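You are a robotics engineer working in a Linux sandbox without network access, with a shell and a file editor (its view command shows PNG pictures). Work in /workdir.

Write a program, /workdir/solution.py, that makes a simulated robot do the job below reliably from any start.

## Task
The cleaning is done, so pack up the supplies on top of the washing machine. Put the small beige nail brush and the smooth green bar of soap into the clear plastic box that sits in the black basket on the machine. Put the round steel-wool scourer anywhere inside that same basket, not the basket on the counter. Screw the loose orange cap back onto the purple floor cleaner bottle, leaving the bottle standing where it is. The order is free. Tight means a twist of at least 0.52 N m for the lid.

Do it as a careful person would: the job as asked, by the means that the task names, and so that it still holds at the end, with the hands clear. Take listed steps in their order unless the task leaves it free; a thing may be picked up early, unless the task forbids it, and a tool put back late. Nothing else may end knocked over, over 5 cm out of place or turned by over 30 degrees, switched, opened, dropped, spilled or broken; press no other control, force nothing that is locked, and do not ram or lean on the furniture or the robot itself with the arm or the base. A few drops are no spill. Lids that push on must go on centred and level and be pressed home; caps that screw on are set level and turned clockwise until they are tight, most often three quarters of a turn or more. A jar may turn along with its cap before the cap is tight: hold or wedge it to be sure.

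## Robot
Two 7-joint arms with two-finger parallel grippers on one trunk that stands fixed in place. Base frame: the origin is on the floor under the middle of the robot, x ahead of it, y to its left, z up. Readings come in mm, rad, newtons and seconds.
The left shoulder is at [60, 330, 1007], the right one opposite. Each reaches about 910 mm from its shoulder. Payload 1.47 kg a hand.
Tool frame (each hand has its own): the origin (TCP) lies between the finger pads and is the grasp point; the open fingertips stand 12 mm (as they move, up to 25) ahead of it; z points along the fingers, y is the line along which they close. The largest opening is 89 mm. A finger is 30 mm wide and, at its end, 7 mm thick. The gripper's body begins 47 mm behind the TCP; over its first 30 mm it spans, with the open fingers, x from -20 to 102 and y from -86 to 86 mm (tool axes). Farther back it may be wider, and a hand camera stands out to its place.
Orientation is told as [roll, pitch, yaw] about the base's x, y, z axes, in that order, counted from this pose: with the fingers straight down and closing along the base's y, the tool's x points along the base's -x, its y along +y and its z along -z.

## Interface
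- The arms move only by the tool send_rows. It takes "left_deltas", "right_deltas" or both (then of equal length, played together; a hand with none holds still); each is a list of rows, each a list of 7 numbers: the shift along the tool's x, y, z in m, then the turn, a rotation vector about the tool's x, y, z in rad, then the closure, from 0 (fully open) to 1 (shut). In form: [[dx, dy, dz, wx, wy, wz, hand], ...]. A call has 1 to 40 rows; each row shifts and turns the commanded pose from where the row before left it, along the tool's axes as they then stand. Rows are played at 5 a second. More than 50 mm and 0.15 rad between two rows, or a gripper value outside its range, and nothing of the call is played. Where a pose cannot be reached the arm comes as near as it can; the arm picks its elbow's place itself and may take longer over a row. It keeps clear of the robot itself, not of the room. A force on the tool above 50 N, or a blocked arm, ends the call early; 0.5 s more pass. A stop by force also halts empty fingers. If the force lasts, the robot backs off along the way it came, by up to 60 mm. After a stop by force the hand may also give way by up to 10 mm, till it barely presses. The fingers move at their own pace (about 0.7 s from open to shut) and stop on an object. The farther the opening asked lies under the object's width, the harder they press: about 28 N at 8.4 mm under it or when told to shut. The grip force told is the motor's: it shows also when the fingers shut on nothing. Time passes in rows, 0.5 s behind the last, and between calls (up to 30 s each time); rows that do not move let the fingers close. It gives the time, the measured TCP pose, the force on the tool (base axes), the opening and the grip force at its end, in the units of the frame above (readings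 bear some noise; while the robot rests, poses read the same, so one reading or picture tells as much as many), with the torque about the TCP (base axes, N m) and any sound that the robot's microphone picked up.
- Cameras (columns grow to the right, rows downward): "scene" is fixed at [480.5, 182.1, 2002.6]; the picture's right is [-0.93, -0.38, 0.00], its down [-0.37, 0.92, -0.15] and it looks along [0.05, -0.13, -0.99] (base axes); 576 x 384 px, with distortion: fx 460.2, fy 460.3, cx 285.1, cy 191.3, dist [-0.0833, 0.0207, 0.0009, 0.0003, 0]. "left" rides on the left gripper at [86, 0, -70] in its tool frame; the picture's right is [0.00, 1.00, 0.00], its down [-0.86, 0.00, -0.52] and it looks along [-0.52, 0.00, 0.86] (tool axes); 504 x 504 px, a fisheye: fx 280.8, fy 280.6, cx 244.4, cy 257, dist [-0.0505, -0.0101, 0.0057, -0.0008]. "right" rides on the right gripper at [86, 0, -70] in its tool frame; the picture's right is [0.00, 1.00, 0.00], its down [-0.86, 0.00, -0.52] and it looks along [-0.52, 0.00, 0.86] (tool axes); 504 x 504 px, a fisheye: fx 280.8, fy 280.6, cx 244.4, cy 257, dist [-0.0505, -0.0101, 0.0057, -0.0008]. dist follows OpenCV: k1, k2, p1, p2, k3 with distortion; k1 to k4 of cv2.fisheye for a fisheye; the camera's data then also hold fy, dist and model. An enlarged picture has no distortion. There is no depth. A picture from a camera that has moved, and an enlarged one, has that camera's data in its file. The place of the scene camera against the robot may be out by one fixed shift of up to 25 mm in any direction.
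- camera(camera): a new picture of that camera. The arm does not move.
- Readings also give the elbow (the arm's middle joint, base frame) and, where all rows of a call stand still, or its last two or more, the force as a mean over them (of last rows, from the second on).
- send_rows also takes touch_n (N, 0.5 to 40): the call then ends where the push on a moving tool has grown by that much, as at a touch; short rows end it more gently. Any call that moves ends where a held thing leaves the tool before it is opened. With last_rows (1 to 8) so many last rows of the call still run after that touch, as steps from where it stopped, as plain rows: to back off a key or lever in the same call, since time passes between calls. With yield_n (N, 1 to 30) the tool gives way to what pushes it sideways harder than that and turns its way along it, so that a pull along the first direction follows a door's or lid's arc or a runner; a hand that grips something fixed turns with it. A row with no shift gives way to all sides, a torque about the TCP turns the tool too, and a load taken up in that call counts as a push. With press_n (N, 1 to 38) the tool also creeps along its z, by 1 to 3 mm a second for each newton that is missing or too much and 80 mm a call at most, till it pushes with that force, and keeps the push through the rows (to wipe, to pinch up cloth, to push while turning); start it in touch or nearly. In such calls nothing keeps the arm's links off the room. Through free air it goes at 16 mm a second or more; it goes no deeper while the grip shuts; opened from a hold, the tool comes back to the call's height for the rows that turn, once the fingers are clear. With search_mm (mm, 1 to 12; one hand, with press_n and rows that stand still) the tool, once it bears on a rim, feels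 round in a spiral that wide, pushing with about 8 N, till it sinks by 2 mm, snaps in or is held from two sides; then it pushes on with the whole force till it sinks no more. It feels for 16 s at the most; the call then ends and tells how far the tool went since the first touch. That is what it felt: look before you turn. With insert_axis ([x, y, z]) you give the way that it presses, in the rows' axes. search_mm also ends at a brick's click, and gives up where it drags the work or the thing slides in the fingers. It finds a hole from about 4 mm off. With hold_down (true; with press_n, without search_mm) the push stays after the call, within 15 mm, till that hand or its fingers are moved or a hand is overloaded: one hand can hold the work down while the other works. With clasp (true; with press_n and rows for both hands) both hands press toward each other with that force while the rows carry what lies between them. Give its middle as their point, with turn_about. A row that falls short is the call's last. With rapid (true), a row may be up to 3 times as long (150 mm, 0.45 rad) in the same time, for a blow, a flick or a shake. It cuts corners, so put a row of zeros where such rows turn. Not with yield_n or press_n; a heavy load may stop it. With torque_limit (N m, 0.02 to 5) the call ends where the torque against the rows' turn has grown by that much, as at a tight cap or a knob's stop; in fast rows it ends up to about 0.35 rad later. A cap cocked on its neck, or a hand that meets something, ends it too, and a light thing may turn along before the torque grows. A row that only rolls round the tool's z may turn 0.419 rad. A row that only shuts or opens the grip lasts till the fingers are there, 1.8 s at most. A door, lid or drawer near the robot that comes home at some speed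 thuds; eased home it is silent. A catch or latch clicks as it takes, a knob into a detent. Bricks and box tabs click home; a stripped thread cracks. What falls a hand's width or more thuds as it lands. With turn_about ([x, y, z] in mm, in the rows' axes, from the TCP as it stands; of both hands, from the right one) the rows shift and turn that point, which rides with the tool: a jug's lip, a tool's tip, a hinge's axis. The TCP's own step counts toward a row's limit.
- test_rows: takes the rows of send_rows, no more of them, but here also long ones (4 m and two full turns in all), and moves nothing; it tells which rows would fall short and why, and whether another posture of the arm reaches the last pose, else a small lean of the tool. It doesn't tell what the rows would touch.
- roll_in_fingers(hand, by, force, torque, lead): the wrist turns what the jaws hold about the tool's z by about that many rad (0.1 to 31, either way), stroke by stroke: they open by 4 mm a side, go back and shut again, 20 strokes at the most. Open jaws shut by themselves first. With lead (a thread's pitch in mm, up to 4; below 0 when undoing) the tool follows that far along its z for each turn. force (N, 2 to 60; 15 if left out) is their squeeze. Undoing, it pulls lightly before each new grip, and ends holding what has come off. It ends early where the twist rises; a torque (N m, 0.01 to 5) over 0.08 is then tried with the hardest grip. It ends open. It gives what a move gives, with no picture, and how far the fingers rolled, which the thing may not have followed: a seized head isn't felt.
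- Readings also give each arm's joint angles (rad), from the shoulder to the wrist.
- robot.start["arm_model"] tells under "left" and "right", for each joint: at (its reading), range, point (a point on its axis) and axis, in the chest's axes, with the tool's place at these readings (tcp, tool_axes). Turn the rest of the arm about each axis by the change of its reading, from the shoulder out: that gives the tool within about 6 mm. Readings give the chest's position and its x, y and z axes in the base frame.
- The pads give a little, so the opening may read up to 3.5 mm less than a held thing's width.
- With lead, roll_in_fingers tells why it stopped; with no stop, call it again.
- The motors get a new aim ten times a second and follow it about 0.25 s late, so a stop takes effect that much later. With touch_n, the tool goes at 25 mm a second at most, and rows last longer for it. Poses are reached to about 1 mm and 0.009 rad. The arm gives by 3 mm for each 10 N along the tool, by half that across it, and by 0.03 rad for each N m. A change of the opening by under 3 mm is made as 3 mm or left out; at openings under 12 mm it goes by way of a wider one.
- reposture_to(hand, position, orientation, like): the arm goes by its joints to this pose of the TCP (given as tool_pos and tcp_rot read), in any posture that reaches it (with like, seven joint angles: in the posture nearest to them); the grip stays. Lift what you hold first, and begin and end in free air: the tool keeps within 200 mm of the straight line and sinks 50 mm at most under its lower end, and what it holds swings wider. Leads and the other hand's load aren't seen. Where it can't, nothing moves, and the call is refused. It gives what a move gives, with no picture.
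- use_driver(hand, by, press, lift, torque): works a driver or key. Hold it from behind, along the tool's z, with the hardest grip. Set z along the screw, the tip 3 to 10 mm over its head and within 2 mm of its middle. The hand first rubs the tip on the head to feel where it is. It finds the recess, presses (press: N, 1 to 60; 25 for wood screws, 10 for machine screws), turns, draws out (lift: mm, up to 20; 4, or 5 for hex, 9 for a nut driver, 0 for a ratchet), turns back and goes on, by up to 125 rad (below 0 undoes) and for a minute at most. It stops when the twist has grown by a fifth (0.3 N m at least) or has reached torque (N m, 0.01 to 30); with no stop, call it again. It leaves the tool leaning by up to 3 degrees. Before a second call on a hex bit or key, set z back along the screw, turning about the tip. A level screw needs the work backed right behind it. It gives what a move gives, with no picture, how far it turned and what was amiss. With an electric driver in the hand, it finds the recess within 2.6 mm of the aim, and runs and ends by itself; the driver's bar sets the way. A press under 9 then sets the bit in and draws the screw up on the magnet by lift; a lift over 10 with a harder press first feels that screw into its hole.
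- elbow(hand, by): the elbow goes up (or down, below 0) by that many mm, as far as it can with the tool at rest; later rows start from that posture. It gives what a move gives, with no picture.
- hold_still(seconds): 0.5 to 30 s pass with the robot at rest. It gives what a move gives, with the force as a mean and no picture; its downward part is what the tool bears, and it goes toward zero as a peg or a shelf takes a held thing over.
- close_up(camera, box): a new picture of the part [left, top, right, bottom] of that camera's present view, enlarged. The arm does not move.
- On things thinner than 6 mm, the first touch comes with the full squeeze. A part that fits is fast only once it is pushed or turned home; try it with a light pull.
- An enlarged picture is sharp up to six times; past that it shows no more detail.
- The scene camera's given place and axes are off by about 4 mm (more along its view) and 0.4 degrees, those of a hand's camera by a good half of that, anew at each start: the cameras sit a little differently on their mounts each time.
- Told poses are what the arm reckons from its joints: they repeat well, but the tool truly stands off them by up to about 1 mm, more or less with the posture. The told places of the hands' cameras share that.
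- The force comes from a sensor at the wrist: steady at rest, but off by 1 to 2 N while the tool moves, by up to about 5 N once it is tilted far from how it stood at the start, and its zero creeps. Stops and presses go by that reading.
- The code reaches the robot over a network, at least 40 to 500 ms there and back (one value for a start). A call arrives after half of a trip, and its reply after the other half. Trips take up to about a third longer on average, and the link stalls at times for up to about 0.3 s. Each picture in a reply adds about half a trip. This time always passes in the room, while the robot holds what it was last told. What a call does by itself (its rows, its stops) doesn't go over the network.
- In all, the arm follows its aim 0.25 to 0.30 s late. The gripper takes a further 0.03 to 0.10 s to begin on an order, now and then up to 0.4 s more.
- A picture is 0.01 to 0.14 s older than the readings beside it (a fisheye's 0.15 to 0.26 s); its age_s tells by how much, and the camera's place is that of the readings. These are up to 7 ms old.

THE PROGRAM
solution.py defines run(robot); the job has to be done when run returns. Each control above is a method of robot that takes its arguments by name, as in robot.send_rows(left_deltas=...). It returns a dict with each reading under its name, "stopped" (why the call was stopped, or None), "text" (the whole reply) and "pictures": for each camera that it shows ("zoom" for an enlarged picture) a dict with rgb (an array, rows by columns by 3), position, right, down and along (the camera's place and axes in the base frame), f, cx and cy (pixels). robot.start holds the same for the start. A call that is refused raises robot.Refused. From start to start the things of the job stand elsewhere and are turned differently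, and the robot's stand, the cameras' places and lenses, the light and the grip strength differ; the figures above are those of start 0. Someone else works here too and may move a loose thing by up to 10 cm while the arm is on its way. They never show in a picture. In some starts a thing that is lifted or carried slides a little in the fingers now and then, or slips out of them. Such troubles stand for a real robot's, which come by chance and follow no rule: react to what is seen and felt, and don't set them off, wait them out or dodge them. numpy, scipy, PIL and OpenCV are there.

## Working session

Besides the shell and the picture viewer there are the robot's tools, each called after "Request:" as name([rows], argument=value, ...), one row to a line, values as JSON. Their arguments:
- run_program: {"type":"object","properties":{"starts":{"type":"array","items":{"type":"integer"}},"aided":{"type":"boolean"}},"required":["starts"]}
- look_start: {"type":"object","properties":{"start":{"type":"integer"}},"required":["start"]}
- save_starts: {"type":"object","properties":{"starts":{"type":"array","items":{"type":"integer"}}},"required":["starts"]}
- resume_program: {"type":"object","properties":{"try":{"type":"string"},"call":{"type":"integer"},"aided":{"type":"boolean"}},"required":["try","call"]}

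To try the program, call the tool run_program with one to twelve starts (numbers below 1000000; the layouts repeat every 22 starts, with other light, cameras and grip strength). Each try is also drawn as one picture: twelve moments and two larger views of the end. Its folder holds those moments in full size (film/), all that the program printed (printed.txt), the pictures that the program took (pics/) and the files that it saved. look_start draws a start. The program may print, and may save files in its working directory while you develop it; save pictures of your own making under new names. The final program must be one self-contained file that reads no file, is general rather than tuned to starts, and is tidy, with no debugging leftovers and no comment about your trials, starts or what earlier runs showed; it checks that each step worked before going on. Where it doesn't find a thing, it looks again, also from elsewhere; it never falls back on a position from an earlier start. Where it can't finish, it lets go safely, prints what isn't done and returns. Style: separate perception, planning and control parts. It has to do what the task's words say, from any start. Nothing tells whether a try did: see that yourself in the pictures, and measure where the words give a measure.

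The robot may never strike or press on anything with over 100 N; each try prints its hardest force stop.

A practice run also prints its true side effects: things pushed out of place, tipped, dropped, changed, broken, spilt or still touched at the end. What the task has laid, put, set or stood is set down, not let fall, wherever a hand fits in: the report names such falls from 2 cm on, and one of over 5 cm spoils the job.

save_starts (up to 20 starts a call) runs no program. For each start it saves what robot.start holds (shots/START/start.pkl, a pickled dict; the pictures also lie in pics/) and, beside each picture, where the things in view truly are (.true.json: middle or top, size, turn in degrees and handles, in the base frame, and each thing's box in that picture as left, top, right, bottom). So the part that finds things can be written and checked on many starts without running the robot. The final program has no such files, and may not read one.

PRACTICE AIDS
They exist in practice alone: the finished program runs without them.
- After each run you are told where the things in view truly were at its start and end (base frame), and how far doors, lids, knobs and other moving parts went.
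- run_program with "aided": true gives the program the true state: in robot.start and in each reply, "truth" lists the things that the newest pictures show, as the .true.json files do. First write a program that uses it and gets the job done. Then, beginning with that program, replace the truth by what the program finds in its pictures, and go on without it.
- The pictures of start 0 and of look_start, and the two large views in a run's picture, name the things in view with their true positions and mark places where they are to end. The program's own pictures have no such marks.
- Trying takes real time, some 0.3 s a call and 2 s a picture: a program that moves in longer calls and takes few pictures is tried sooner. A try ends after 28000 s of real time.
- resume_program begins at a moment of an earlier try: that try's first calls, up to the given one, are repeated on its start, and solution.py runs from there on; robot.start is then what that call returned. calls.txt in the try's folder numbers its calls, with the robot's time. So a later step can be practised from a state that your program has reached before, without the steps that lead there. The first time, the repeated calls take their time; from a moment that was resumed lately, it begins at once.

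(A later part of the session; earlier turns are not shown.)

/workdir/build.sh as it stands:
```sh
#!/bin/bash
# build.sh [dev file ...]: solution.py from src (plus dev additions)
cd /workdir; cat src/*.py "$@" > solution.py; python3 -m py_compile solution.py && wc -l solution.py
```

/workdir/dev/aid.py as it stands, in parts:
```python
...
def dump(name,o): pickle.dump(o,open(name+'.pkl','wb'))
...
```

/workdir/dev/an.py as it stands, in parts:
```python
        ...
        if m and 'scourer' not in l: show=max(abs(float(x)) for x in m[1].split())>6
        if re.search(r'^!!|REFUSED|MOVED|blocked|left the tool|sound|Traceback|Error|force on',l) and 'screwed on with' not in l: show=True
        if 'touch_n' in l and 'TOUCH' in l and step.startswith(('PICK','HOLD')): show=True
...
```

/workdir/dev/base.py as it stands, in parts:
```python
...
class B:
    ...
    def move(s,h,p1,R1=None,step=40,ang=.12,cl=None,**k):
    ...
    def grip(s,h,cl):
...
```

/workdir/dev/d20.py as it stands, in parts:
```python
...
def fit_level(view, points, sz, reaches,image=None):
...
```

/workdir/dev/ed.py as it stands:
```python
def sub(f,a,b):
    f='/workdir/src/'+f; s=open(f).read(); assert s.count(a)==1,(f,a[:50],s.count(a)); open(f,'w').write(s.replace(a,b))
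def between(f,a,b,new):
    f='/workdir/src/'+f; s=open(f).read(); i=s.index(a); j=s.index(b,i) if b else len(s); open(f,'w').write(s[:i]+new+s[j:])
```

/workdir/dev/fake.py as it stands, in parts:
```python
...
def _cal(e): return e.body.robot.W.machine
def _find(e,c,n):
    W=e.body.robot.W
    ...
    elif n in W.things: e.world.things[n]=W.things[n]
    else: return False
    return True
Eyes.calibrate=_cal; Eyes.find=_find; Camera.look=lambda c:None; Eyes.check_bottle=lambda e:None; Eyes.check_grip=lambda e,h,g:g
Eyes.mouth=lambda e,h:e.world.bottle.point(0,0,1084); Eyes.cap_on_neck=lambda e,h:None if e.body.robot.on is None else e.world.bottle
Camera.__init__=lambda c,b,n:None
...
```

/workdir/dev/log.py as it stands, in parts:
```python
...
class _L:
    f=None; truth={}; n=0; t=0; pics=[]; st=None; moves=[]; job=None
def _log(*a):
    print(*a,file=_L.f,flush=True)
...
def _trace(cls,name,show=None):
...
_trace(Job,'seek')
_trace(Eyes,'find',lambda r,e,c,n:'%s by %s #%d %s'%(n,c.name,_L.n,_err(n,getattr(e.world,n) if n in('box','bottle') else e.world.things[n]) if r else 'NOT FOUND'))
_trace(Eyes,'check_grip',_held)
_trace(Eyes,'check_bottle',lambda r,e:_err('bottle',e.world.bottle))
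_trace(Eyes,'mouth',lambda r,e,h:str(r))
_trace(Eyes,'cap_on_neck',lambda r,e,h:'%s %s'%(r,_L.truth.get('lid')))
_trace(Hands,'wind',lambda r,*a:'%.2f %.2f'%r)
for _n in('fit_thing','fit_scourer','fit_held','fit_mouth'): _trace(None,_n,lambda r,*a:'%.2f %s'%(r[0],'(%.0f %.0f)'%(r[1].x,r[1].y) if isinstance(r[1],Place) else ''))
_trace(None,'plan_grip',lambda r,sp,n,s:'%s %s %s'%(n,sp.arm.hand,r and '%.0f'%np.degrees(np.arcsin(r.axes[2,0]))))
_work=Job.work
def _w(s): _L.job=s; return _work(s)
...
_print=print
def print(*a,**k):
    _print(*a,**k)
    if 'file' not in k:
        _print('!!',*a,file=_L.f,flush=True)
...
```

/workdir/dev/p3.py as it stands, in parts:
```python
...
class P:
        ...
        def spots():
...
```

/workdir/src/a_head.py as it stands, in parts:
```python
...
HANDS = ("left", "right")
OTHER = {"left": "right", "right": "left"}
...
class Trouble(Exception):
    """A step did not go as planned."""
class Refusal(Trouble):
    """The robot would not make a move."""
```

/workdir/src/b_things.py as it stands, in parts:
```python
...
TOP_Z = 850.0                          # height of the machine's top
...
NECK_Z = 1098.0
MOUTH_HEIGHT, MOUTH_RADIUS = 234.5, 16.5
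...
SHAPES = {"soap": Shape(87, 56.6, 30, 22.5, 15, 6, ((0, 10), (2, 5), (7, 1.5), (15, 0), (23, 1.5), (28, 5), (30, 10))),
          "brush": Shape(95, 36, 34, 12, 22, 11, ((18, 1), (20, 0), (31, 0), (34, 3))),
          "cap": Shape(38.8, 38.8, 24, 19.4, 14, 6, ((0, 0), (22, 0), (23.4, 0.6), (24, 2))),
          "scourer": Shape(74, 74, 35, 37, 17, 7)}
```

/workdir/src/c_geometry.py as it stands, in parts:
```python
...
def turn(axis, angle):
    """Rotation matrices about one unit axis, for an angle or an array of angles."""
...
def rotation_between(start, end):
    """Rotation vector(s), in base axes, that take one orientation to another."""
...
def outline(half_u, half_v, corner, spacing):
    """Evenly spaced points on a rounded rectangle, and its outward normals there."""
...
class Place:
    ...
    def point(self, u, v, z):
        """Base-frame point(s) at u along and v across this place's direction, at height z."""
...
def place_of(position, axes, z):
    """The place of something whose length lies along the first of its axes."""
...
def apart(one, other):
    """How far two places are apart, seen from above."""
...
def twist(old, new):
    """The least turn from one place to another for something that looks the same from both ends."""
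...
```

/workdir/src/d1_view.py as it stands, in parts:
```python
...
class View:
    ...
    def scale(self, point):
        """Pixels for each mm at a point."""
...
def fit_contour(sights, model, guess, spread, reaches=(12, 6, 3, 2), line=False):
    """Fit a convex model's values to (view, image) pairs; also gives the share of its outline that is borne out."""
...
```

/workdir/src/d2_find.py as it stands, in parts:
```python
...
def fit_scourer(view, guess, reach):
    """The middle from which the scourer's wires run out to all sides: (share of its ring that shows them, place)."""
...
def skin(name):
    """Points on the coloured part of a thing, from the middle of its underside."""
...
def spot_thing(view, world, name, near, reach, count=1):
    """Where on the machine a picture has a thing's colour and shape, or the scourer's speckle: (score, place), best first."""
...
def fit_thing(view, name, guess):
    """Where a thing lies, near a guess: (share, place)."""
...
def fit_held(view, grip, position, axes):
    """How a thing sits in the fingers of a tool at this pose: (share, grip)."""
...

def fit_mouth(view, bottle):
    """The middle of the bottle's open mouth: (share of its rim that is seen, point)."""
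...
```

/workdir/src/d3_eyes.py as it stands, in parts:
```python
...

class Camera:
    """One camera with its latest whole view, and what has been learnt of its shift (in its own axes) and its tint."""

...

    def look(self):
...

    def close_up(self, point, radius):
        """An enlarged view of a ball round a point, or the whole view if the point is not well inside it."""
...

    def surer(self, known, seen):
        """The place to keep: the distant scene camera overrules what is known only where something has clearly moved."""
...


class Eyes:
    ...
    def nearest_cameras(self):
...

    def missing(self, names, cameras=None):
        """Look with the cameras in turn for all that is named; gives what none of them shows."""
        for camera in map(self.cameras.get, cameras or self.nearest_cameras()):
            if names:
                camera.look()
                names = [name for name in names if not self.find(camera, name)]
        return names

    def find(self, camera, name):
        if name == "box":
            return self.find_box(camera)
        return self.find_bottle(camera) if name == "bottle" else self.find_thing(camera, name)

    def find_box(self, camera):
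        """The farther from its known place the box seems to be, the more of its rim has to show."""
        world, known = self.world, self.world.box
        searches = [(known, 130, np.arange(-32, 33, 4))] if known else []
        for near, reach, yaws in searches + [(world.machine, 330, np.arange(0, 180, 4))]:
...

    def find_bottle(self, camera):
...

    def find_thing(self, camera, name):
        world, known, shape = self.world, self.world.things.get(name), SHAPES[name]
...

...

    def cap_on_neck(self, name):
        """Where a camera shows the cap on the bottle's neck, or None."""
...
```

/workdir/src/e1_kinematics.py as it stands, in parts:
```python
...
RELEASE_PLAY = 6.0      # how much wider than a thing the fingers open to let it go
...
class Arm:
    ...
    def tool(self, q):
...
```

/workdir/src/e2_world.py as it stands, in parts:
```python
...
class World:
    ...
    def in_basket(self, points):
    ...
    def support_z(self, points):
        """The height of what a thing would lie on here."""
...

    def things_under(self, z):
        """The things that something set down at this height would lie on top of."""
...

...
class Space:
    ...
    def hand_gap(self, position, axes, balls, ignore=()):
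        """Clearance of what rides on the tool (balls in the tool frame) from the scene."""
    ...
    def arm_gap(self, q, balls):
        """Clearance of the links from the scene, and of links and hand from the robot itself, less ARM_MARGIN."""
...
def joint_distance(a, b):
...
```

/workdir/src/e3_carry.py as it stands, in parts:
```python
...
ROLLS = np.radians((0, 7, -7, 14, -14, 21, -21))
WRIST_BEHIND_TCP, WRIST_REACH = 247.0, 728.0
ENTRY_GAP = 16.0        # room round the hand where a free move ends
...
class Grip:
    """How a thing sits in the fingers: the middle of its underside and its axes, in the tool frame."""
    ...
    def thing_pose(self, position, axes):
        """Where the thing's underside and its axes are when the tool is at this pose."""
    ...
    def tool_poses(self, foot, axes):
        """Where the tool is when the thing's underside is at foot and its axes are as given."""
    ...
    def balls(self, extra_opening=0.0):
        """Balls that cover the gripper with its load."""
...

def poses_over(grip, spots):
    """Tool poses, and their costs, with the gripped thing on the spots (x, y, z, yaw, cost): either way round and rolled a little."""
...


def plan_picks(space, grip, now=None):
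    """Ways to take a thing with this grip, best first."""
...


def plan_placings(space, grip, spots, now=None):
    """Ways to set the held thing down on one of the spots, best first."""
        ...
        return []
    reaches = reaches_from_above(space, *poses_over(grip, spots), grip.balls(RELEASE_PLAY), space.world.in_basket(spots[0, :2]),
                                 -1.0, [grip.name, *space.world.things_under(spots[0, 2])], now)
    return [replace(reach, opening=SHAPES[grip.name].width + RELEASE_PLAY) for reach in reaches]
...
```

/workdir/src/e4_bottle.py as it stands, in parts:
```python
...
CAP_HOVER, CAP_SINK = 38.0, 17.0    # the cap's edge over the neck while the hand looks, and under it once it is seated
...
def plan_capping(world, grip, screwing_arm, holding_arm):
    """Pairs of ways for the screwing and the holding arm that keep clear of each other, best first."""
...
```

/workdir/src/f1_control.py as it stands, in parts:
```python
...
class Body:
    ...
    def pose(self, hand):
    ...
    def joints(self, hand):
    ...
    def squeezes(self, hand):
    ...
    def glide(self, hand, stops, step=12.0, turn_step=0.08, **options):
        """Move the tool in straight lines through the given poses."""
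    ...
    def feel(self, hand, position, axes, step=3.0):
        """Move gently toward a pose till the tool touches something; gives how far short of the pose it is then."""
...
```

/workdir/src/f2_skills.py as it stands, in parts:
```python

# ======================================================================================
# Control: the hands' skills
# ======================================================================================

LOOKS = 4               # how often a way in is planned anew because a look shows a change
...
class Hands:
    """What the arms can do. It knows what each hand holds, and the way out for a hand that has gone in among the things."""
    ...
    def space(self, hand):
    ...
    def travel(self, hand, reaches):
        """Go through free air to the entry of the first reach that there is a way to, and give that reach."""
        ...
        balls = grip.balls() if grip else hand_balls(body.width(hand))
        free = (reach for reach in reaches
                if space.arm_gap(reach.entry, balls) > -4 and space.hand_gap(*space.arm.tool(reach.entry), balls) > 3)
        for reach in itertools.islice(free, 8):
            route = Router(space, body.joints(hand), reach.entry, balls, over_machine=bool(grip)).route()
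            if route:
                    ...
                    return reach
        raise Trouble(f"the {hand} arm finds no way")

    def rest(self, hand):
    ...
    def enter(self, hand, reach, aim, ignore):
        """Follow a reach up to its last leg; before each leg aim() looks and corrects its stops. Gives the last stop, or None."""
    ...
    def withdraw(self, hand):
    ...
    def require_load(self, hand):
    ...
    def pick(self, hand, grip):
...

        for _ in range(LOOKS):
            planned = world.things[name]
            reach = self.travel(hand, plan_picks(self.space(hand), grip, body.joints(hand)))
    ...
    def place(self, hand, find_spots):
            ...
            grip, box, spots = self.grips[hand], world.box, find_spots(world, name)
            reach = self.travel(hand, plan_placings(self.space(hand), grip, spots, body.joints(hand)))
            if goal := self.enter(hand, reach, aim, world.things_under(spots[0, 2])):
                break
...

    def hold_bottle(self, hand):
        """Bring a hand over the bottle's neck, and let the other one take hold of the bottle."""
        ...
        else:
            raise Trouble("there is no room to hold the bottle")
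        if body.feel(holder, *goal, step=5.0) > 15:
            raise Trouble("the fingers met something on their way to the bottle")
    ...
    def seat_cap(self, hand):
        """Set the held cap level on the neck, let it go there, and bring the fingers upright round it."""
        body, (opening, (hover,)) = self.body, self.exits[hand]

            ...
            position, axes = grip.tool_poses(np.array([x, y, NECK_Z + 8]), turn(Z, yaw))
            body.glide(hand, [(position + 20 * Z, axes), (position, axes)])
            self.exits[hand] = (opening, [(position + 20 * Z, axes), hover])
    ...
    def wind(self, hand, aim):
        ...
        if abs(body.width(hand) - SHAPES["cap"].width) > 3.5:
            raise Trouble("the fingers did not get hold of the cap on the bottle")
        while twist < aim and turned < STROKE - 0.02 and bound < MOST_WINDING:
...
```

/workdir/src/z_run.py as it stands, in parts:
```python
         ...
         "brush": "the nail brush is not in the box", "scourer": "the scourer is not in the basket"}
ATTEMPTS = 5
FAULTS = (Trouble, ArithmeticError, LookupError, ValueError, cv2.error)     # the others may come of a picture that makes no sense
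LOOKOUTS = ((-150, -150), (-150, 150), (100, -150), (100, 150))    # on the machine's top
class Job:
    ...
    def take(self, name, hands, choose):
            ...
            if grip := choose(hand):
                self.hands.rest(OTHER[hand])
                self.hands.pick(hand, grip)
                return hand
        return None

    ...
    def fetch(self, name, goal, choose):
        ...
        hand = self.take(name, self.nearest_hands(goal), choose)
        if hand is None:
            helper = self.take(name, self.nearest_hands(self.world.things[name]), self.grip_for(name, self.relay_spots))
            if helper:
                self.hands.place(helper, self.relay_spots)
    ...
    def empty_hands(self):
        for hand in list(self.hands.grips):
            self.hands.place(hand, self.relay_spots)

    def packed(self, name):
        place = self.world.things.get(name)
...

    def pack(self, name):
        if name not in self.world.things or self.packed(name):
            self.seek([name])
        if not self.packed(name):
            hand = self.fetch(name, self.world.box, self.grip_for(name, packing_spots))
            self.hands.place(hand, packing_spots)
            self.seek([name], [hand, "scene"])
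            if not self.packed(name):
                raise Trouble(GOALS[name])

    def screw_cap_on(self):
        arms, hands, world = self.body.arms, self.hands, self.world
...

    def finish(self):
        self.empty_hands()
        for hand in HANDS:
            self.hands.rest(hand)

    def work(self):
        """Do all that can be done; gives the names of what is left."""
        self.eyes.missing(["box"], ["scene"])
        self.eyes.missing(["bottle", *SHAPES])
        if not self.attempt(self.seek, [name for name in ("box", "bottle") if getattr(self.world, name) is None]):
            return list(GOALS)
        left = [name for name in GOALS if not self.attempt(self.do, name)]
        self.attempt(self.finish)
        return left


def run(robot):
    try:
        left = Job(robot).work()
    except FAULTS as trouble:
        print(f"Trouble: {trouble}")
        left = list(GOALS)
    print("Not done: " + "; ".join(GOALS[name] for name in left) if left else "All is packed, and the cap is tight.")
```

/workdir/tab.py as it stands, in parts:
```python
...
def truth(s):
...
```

```bash
cd /workdir/dev && python3 - <<'EOF'
from ed import *
sub('a_head.py','''    """The robot would not make a move."""
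''','''    """The robot would not make a move."""


class NoWay(Trouble):
    """No free way was found for a move."""
''')
# ---- perception
between('d2_find.py','def fit_mouth',None,'''def fit_level(view, points):
    """How far something at a known height lies beside its model's points, by its sharpest edges: (share, shift)."""
    fits = [fit_contour([(view, view.colour)], lambda p: points + p, (u, v, 0), (8, 8, 0.5), (5, 3, 2, 1.3))
            for u, v in ((0, 0), (5, 0), (-5, 0), (0, 5), (0, -5))]
    shift, share = max(fits, key=lambda fit: fit[1] - 0.02 * np.linalg.norm(fit[0]))
    return share, shift * (1, 1, 0)
''')
f='d3_eyes.py'
sub(f,'''class Camera:
''','''SURE = 1.3      # a thing that shows this many times as clearly as it must is not looked for any farther


class Camera:
''')
sub(f,'''# ======================================================================================

SURE''','''# ======================================================================================

SURE''')
between(f,'    def missing(','    def find_box','''    def missing(self, names, cameras=None):
        """Look with the cameras in turn for all that is named, till it is found for sure; gives what none of them shows."""
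        clarity = dict.fromkeys(names, 0.0)
        for camera in map(self.cameras.get, cameras or self.nearest_cameras()):
            doubtful = [name for name in names if clarity[name] < SURE]
            if doubtful:
                camera.look()
                clarity.update({name: self.find(camera, name, clarity[name]) for name in doubtful})
        return [name for name in names if not clarity[name]]

    def find(self, camera, name, to_beat=0.0):
        """Look for something in a camera's latest view; gives how clearly it has been seen so far, or zero."""
        if name in SHAPES:
            return self.find_thing(camera, name, to_beat)
        return SURE * (self.find_box(camera) if name == "box" else self.find_bottle(camera))

''')
between(f,'    def find_thing(','    def cap_on_neck','''    def find_thing(self, camera, name, to_beat):
        world, known, shape = self.world, self.world.things.get(name), SHAPES[name]
        count, least_score, least_share = (6, 0.0, 0.18) if name == "scourer" else (2, 0.35, 0.5)
        for near, reach in ([(known, 130)] if known else []) + [(world.machine, 400)]:
            guesses = [place for score, place in spot_thing(camera.view, world, name, near, reach, count) if score > least_score]
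            for guess in [known] * (name == "scourer" and near is known) + guesses:
                guess = guess if guess is known else replace(guess, z=world.support_z(guess.xy))
                view = camera.close_up(guess.point(0, 0, guess.z + shape.height / 2), shape.length / 2 + 32)
                if name == "scourer" and view.scale(guess.point(0, 0, guess.z)) < 0.9:
                    continue
                share, place = fit_scourer(view, guess, 30) if name == "scourer" else fit_thing(view, name, guess)
                if share / least_share > max(to_beat, 1) and not world.taken(name, place):
                    world.things[name], to_beat = camera.surer(known, place), share / least_share
                    if to_beat > SURE or (known and apart(known, place) < 25):
                        return to_beat
        return to_beat

    def check_grip(self, hand, grip):
        """How a thing now sits in the fingers, by the hand's latest view; as they centre it, it shows that camera's shift too."""
        if grip.name in ("scourer", "cap"):
            return grip
        camera = self.cameras[hand]
        share, seen = fit_held(camera.view, grip, *self.body.pose(hand))
        if share < 0.3:
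            return grip
        aside = np.clip(camera.shift[0] - seen.foot[1], -5, 5) - camera.shift[0]
        camera.shift[0] += aside
        camera.view.eye += aside * camera.view.axes[0]
        seen = replace(seen, foot=seen.foot * (1, 0, 1))
        slid = np.linalg.norm(seen.middle - grip.middle) > 2.5 or np.linalg.norm(rotation_between(grip.axes, seen.axes)) > 0.08
        return seen if slid else grip

    def aim_cap(self, hand, grip):
        """Where to bring the held cap; seeing it and the bottle's mouth in one view cancels that camera's own errors."""
        camera, (foot, axes) = self.cameras[hand], grip.thing_pose(*self.body.pose(hand))
        mouth = self.world.bottle.point(0, 0, TOP_Z + MOUTH_HEIGHT)
        rim = outline(MOUTH_RADIUS, MOUTH_RADIUS, MOUTH_RADIUS, 1.5)[0] @ np.eye(2, 3)
        camera.look()
        cap_share, cap_shift = fit_level(camera.close_up(foot + 12 * axes[:, 2], 40), foot + skin("cap") @ axes.T)
        mouth_share, mouth_shift = fit_level(camera.close_up(mouth, 40), mouth + rim)
        return (mouth + mouth_shift * (mouth_share > 0.3) - cap_shift * (cap_share > 0.3))[:2]

''')
sub('e2_world.py','''    def things_under(''','''    def taken(self, name, place):
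        """Whether another thing is known to lie at a place on the machine."""
        others = [other for key, other in self.things.items() if key != name]
        return not (self.basket and self.in_basket(place.xy)) and any(apart(other, place) < 33 for other in others)

    def things_under(''')
# ---- planning
f='e3_carry.py'
sub(f,'''WRIST_BEHIND_TCP, W''','''TILTS = np.radians((8, -8, 16, -16))     # where a thing cannot be set down level, one of its ends may touch first
WRIST_BEHIND_TCP, W''')
between(f,'def poses_over','def plan_picks','''def poses_over(grip, spots, tilts=(0.0,)):
    """Tool poses, and their costs, with the gripped thing on the spots (x, y, z, yaw, cost): either way round and rolled a little."""
    shape, turns = SHAPES[grip.name], np.array(list(itertools.product((0, np.pi), ROLLS, tilts)))
    (flip, roll, tilt), spots = np.tile(turns, (len(spots), 1)).T, np.repeat(spots, len(turns), 0)
    foot = spots[:, :3] + np.outer(0.4 * (shape.width * np.abs(np.sin(roll)) + shape.length * np.abs(np.sin(tilt))), Z)
    position, axes = grip.tool_poses(foot, turn(Z, spots[:, 3] + flip) @ turn(X, roll) @ turn(Y, tilt))
    return position, axes, spots[:, 4] + 9 * (roll ** 2 + tilt ** 2) + 1.2 * np.abs(roll)


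''')
sub(f,'def plan_placings(space, grip, spots, now=None):','def plan_placings(space, grip, spots, now=None, tilts=(0.0,)):')
sub(f,'''*poses_over(grip, spots), grip.balls(RELEASE_PLAY), space.world.in_basket(spots[0, :2]),
                                 -1.0, [''','''*poses_over(grip, spots, tilts), grip.balls(RELEASE_PLAY),
                                 space.world.in_basket(spots[0, :2]), -1.0, [''')
# ---- skills
f='f2_skills.py'
between(f,'        free = (reach for reach','            route = Router','''        entries = np.reshape([reach.entry for reach in reaches], (-1, 7))
        free = np.flatnonzero((space.arm_gap(entries, balls) > -4) & (space.hand_gap(*space.arm.tool(entries), balls) > 3)) if reaches else []
        for reach in (reaches[k] for k in (*free[:4], *free[4::len(free) // 8 + 1])):
''')
sub(f,'raise Trouble(f"the {hand} arm finds no way")','raise NoWay(f"the {hand} arm finds no way")')
sub(f,'''            reach = self.travel(hand, plan_placings(self.space(hand), grip, spots, body.joints(hand)))
''','''            task = self.space(hand), grip, spots, body.joints(hand)
            reach = self.travel(hand, plan_placings(*task) or plan_placings(*task, TILTS))
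''')
sub(f,'''    def hold_bottle(''','''    def let_go(self, hand):
        """Where there is no way to a free spot: lower the held thing till it touches, and leave it there."""
        position, axes = self.body.pose(hand)
        self.exits[hand] = (SHAPES[self.grips[hand].name].width + RELEASE_PLAY, [(position, axes)])
        if not self.body.feel(hand, np.r_[position[:2], TOP_Z], axes):
            raise Trouble("there is nothing here to set a thing down on")
        del self.grips[hand]
        self.withdraw(hand)

    def hold_bottle(''')
between(f,'''        for _ in range(LOOKS):
            self.rest(holder)''','''        else:
            raise Trouble("there is no room to hold''','''        barred = []
        for _ in range(LOOKS + 1):
            self.rest(holder)
            planned = world.bottle
            pairs = plan_capping(world, self.grips.get(hand, Grip.planned("cap", 0.0)), body.arms[hand], body.arms[holder])
            hovers = dict.fromkeys(screwing for _, screwing, _ in pairs)
            hover = self.travel(hand, [hover for hover in hovers if all(joint_distance(hover.entry, q) > 0.3 for q in barred)])
            if self.eyes.missing(["bottle"], [hand, "scene", holder]):
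                raise Trouble("the bottle is no longer there")
            if apart(planned, world.bottle) > 10 or abs(twist(planned, world.bottle)) > 0.2:
                continue
            try:
                hold = self.travel(holder, [hold for _, screwing, hold in pairs if screwing is hover])
            except NoWay:
                barred.append(hover.entry)
                continue
            if goal := self.enter(holder, hold, aim, []):
                break
''')
between(f,'''        body, (opening, (hover,)) = self.body''','''            body.glide(hand, [(position + 20 * Z, axes), (position''','''        body, grip, (opening, (hover,)) = self.body, self.grips[hand], self.exits[hand]
        yaw = place_of(*grip.thing_pose(*hover), NECK_Z).yaw

        def seated():
            self.require_load(hand)
            return grip.thing_pose(*body.pose(hand))[0][2] < NECK_Z - CAP_SINK + 5

        for _ in range(2):
            self.require_load(hand)
            position, axes = grip.tool_poses(np.r_[self.eyes.aim_cap(hand, grip), NECK_Z + 8], turn(Z, yaw))
''')
sub(f,'''            raise Trouble("the fingers did not get hold of the cap on the bottle")''','''            if body.squeezes(hand):
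                self.grips[hand] = Grip.planned("cap", 0.0)
            raise Trouble("the cap does not sit level on the neck")''')
f='z_run.py'
sub(f,'''            self.hands.place(hand, self.relay_spots)

''','''            self.hands.rest(OTHER[hand])
            self.hands.place(hand, self.relay_spots)

''')
between(f,'    def pack(','    def screw_cap_on','''    def pack(self, name):
        if name not in self.world.things:
            self.seek([name])
        if not self.packed(name):
            hand = self.fetch(name, self.world.box, self.grip_for(name, packing_spots))
            self.hands.place(hand, packing_spots)
            self.eyes.missing([name], [hand, "scene"])
            if not self.packed(name):
                raise Trouble(GOALS[name])

''')
EOF
grep -n "def do" -B14 -A22 ../src/z_run.py | head -5
```

```text
105-        hands.withdraw(OTHER[hand])
106-
107-    def attempt(self, step, *arguments):
108-        """Try a step till it works, from a safe state each time; tells whether it did."""
109-        for attempt in range(ATTEMPTS):
```

```bash
cd /workdir/dev && python3 - <<'EOF'
from ed import *
f='z_run.py'
sub(f,'ATTEMPTS = 5\n','ROUNDS, ATTEMPTS = 2, 4\n')
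sub(f,'''        if hand is None:
            raise Trouble(f"neither''','''        if hand is None:
            del self.world.things[name]
            raise Trouble(f"neither''')
between(f,'    def finish(','\n\ndef run','''    def finish(self):
        for hand in HANDS:
            if hand in self.hands.grips:
                self.hands.let_go(hand)
            self.hands.rest(hand)

    def survey(self):
        """Take a first look at everything; what seems to be packed already is looked for again when its turn comes."""
        self.eyes.missing(["box"], ["scene"])
        self.eyes.missing(["bottle", *SHAPES])
        self.seek([name for name in ("box", "bottle") if getattr(self.world, name) is None])
        self.world.things = {name: place for name, place in self.world.things.items() if not self.world.in_basket(place.xy)}

    def work(self):
        """Do all that can be done; gives the names of what is left."""
        left = list(GOALS)
        for _ in range(ROUNDS if self.attempt(self.survey) else 0):
            left = [name for name in left if not self.attempt(self.do, name)]
        self.attempt(self.empty_hands)
        self.attempt(self.finish)
        return left
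''')
s=open('log.py').read()
s=s.replace("_trace(Eyes,'find',lambda r,e,c,n:","_trace(Eyes,'find',lambda r,e,c,n,b=0:").replace("e.world.things[n]) if r else 'NOT FOUND'))","e.world.things[n]) if r>b else 'NOT FOUND'))")
s=s.replace("_trace(Eyes,'mouth',lambda r,e,h:str(r))","_trace(Eyes,'aim_cap',lambda r,e,h,g:'%s %s'%(r,_L.truth.get('lid',{}).get('tilt')))").replace("'fit_mouth'","'fit_level'")
s=s.replace("_work=Job.work","""_travel=Hands.travel
def _tr(s,hand,reaches):
    try: return _travel(s,hand,reaches)
    except NoWay:
        _log('  NOWAY',hand,len(reaches)); import dataclasses
        pickle.dump(dict(world=dataclasses.asdict(s.world),st={a:b for a,b in s.body.readings.items() if a not in('pictures','truth')},grips={h:vars(g) for h,g in s.grips.items()},hand=hand,reaches=[vars(r) for r in reaches]),open('noway_%d.pkl'%_L.n,'wb')); raise
Hands.travel=_tr
_work=Job.work""")
s=s.replace("    _print(*a,**k)\n    if 'file' not in k:","    if 'file' in k or _L.last!=a: _print(*a,**k)\n    if 'file' not in k:\n        _L.last=a").replace("job=None\ndef _log","job=None; last=None\ndef _log")
open('log.py','w').write(s)
s=open('fake.py').read()
s=s.replace("def _find(e,c,n):","def _find(e,c,n,b=0):").replace("    else: return False\n    return True","    else: return 0\n    return 2").replace("Eyes.mouth=lambda e,h:e.world.bottle.point(0,0,1084)","Eyes.aim_cap=lambda e,h,g:e.world.bottle.xy")
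open('fake.py','w').write(s)
s=open('an.py').read().replace("REFUSED|","REFUSED|NOWAY|").replace("'screwed on with' not in l","'screwed on with' not in l and 'All is' not in l")
open('an.py','w').write(s)
EOF
cd .. && export OMP_NUM_THREADS=1 && (python3 dev/fake.py 9 5 & python3 dev/fake.py 1 21; wait) 2>&1 | tail -12; ./build.sh dev/log.py
```

```text
The cap is screwed on with 0.78 N m.
===== 1 LEFT [] cpu 15 calls 99 r cap:l10 lllrrrrrr soap:l-20 lll brush:l-20 llll scourer:l-20 lllll
The cap is screwed on with 0.78 N m.
===== 9 LEFT [] cpu 27 calls 118 r cap:l10 lllrrrrrrr soap:l-30 lllll brush:r0 rrrrr brush:l-30 llll scourer:l-30 lllll
The cap is screwed on with 0.78 N m.
===== 21 LEFT [] cpu 19 calls 99 l cap:r0 rrrlllllll soap:r0 rr brush:r10 rrrr scourer:r-10 rrrrr
The cap is screwed on with 0.78 N m.
===== 5 LEFT [] cpu 22 calls 116 r cap:l20 lllrrrrrr soap:l-10 lllll brush:r0 rrrrr brush:l-20 lll scourer:l-10 lllll
2082 solution.py
```

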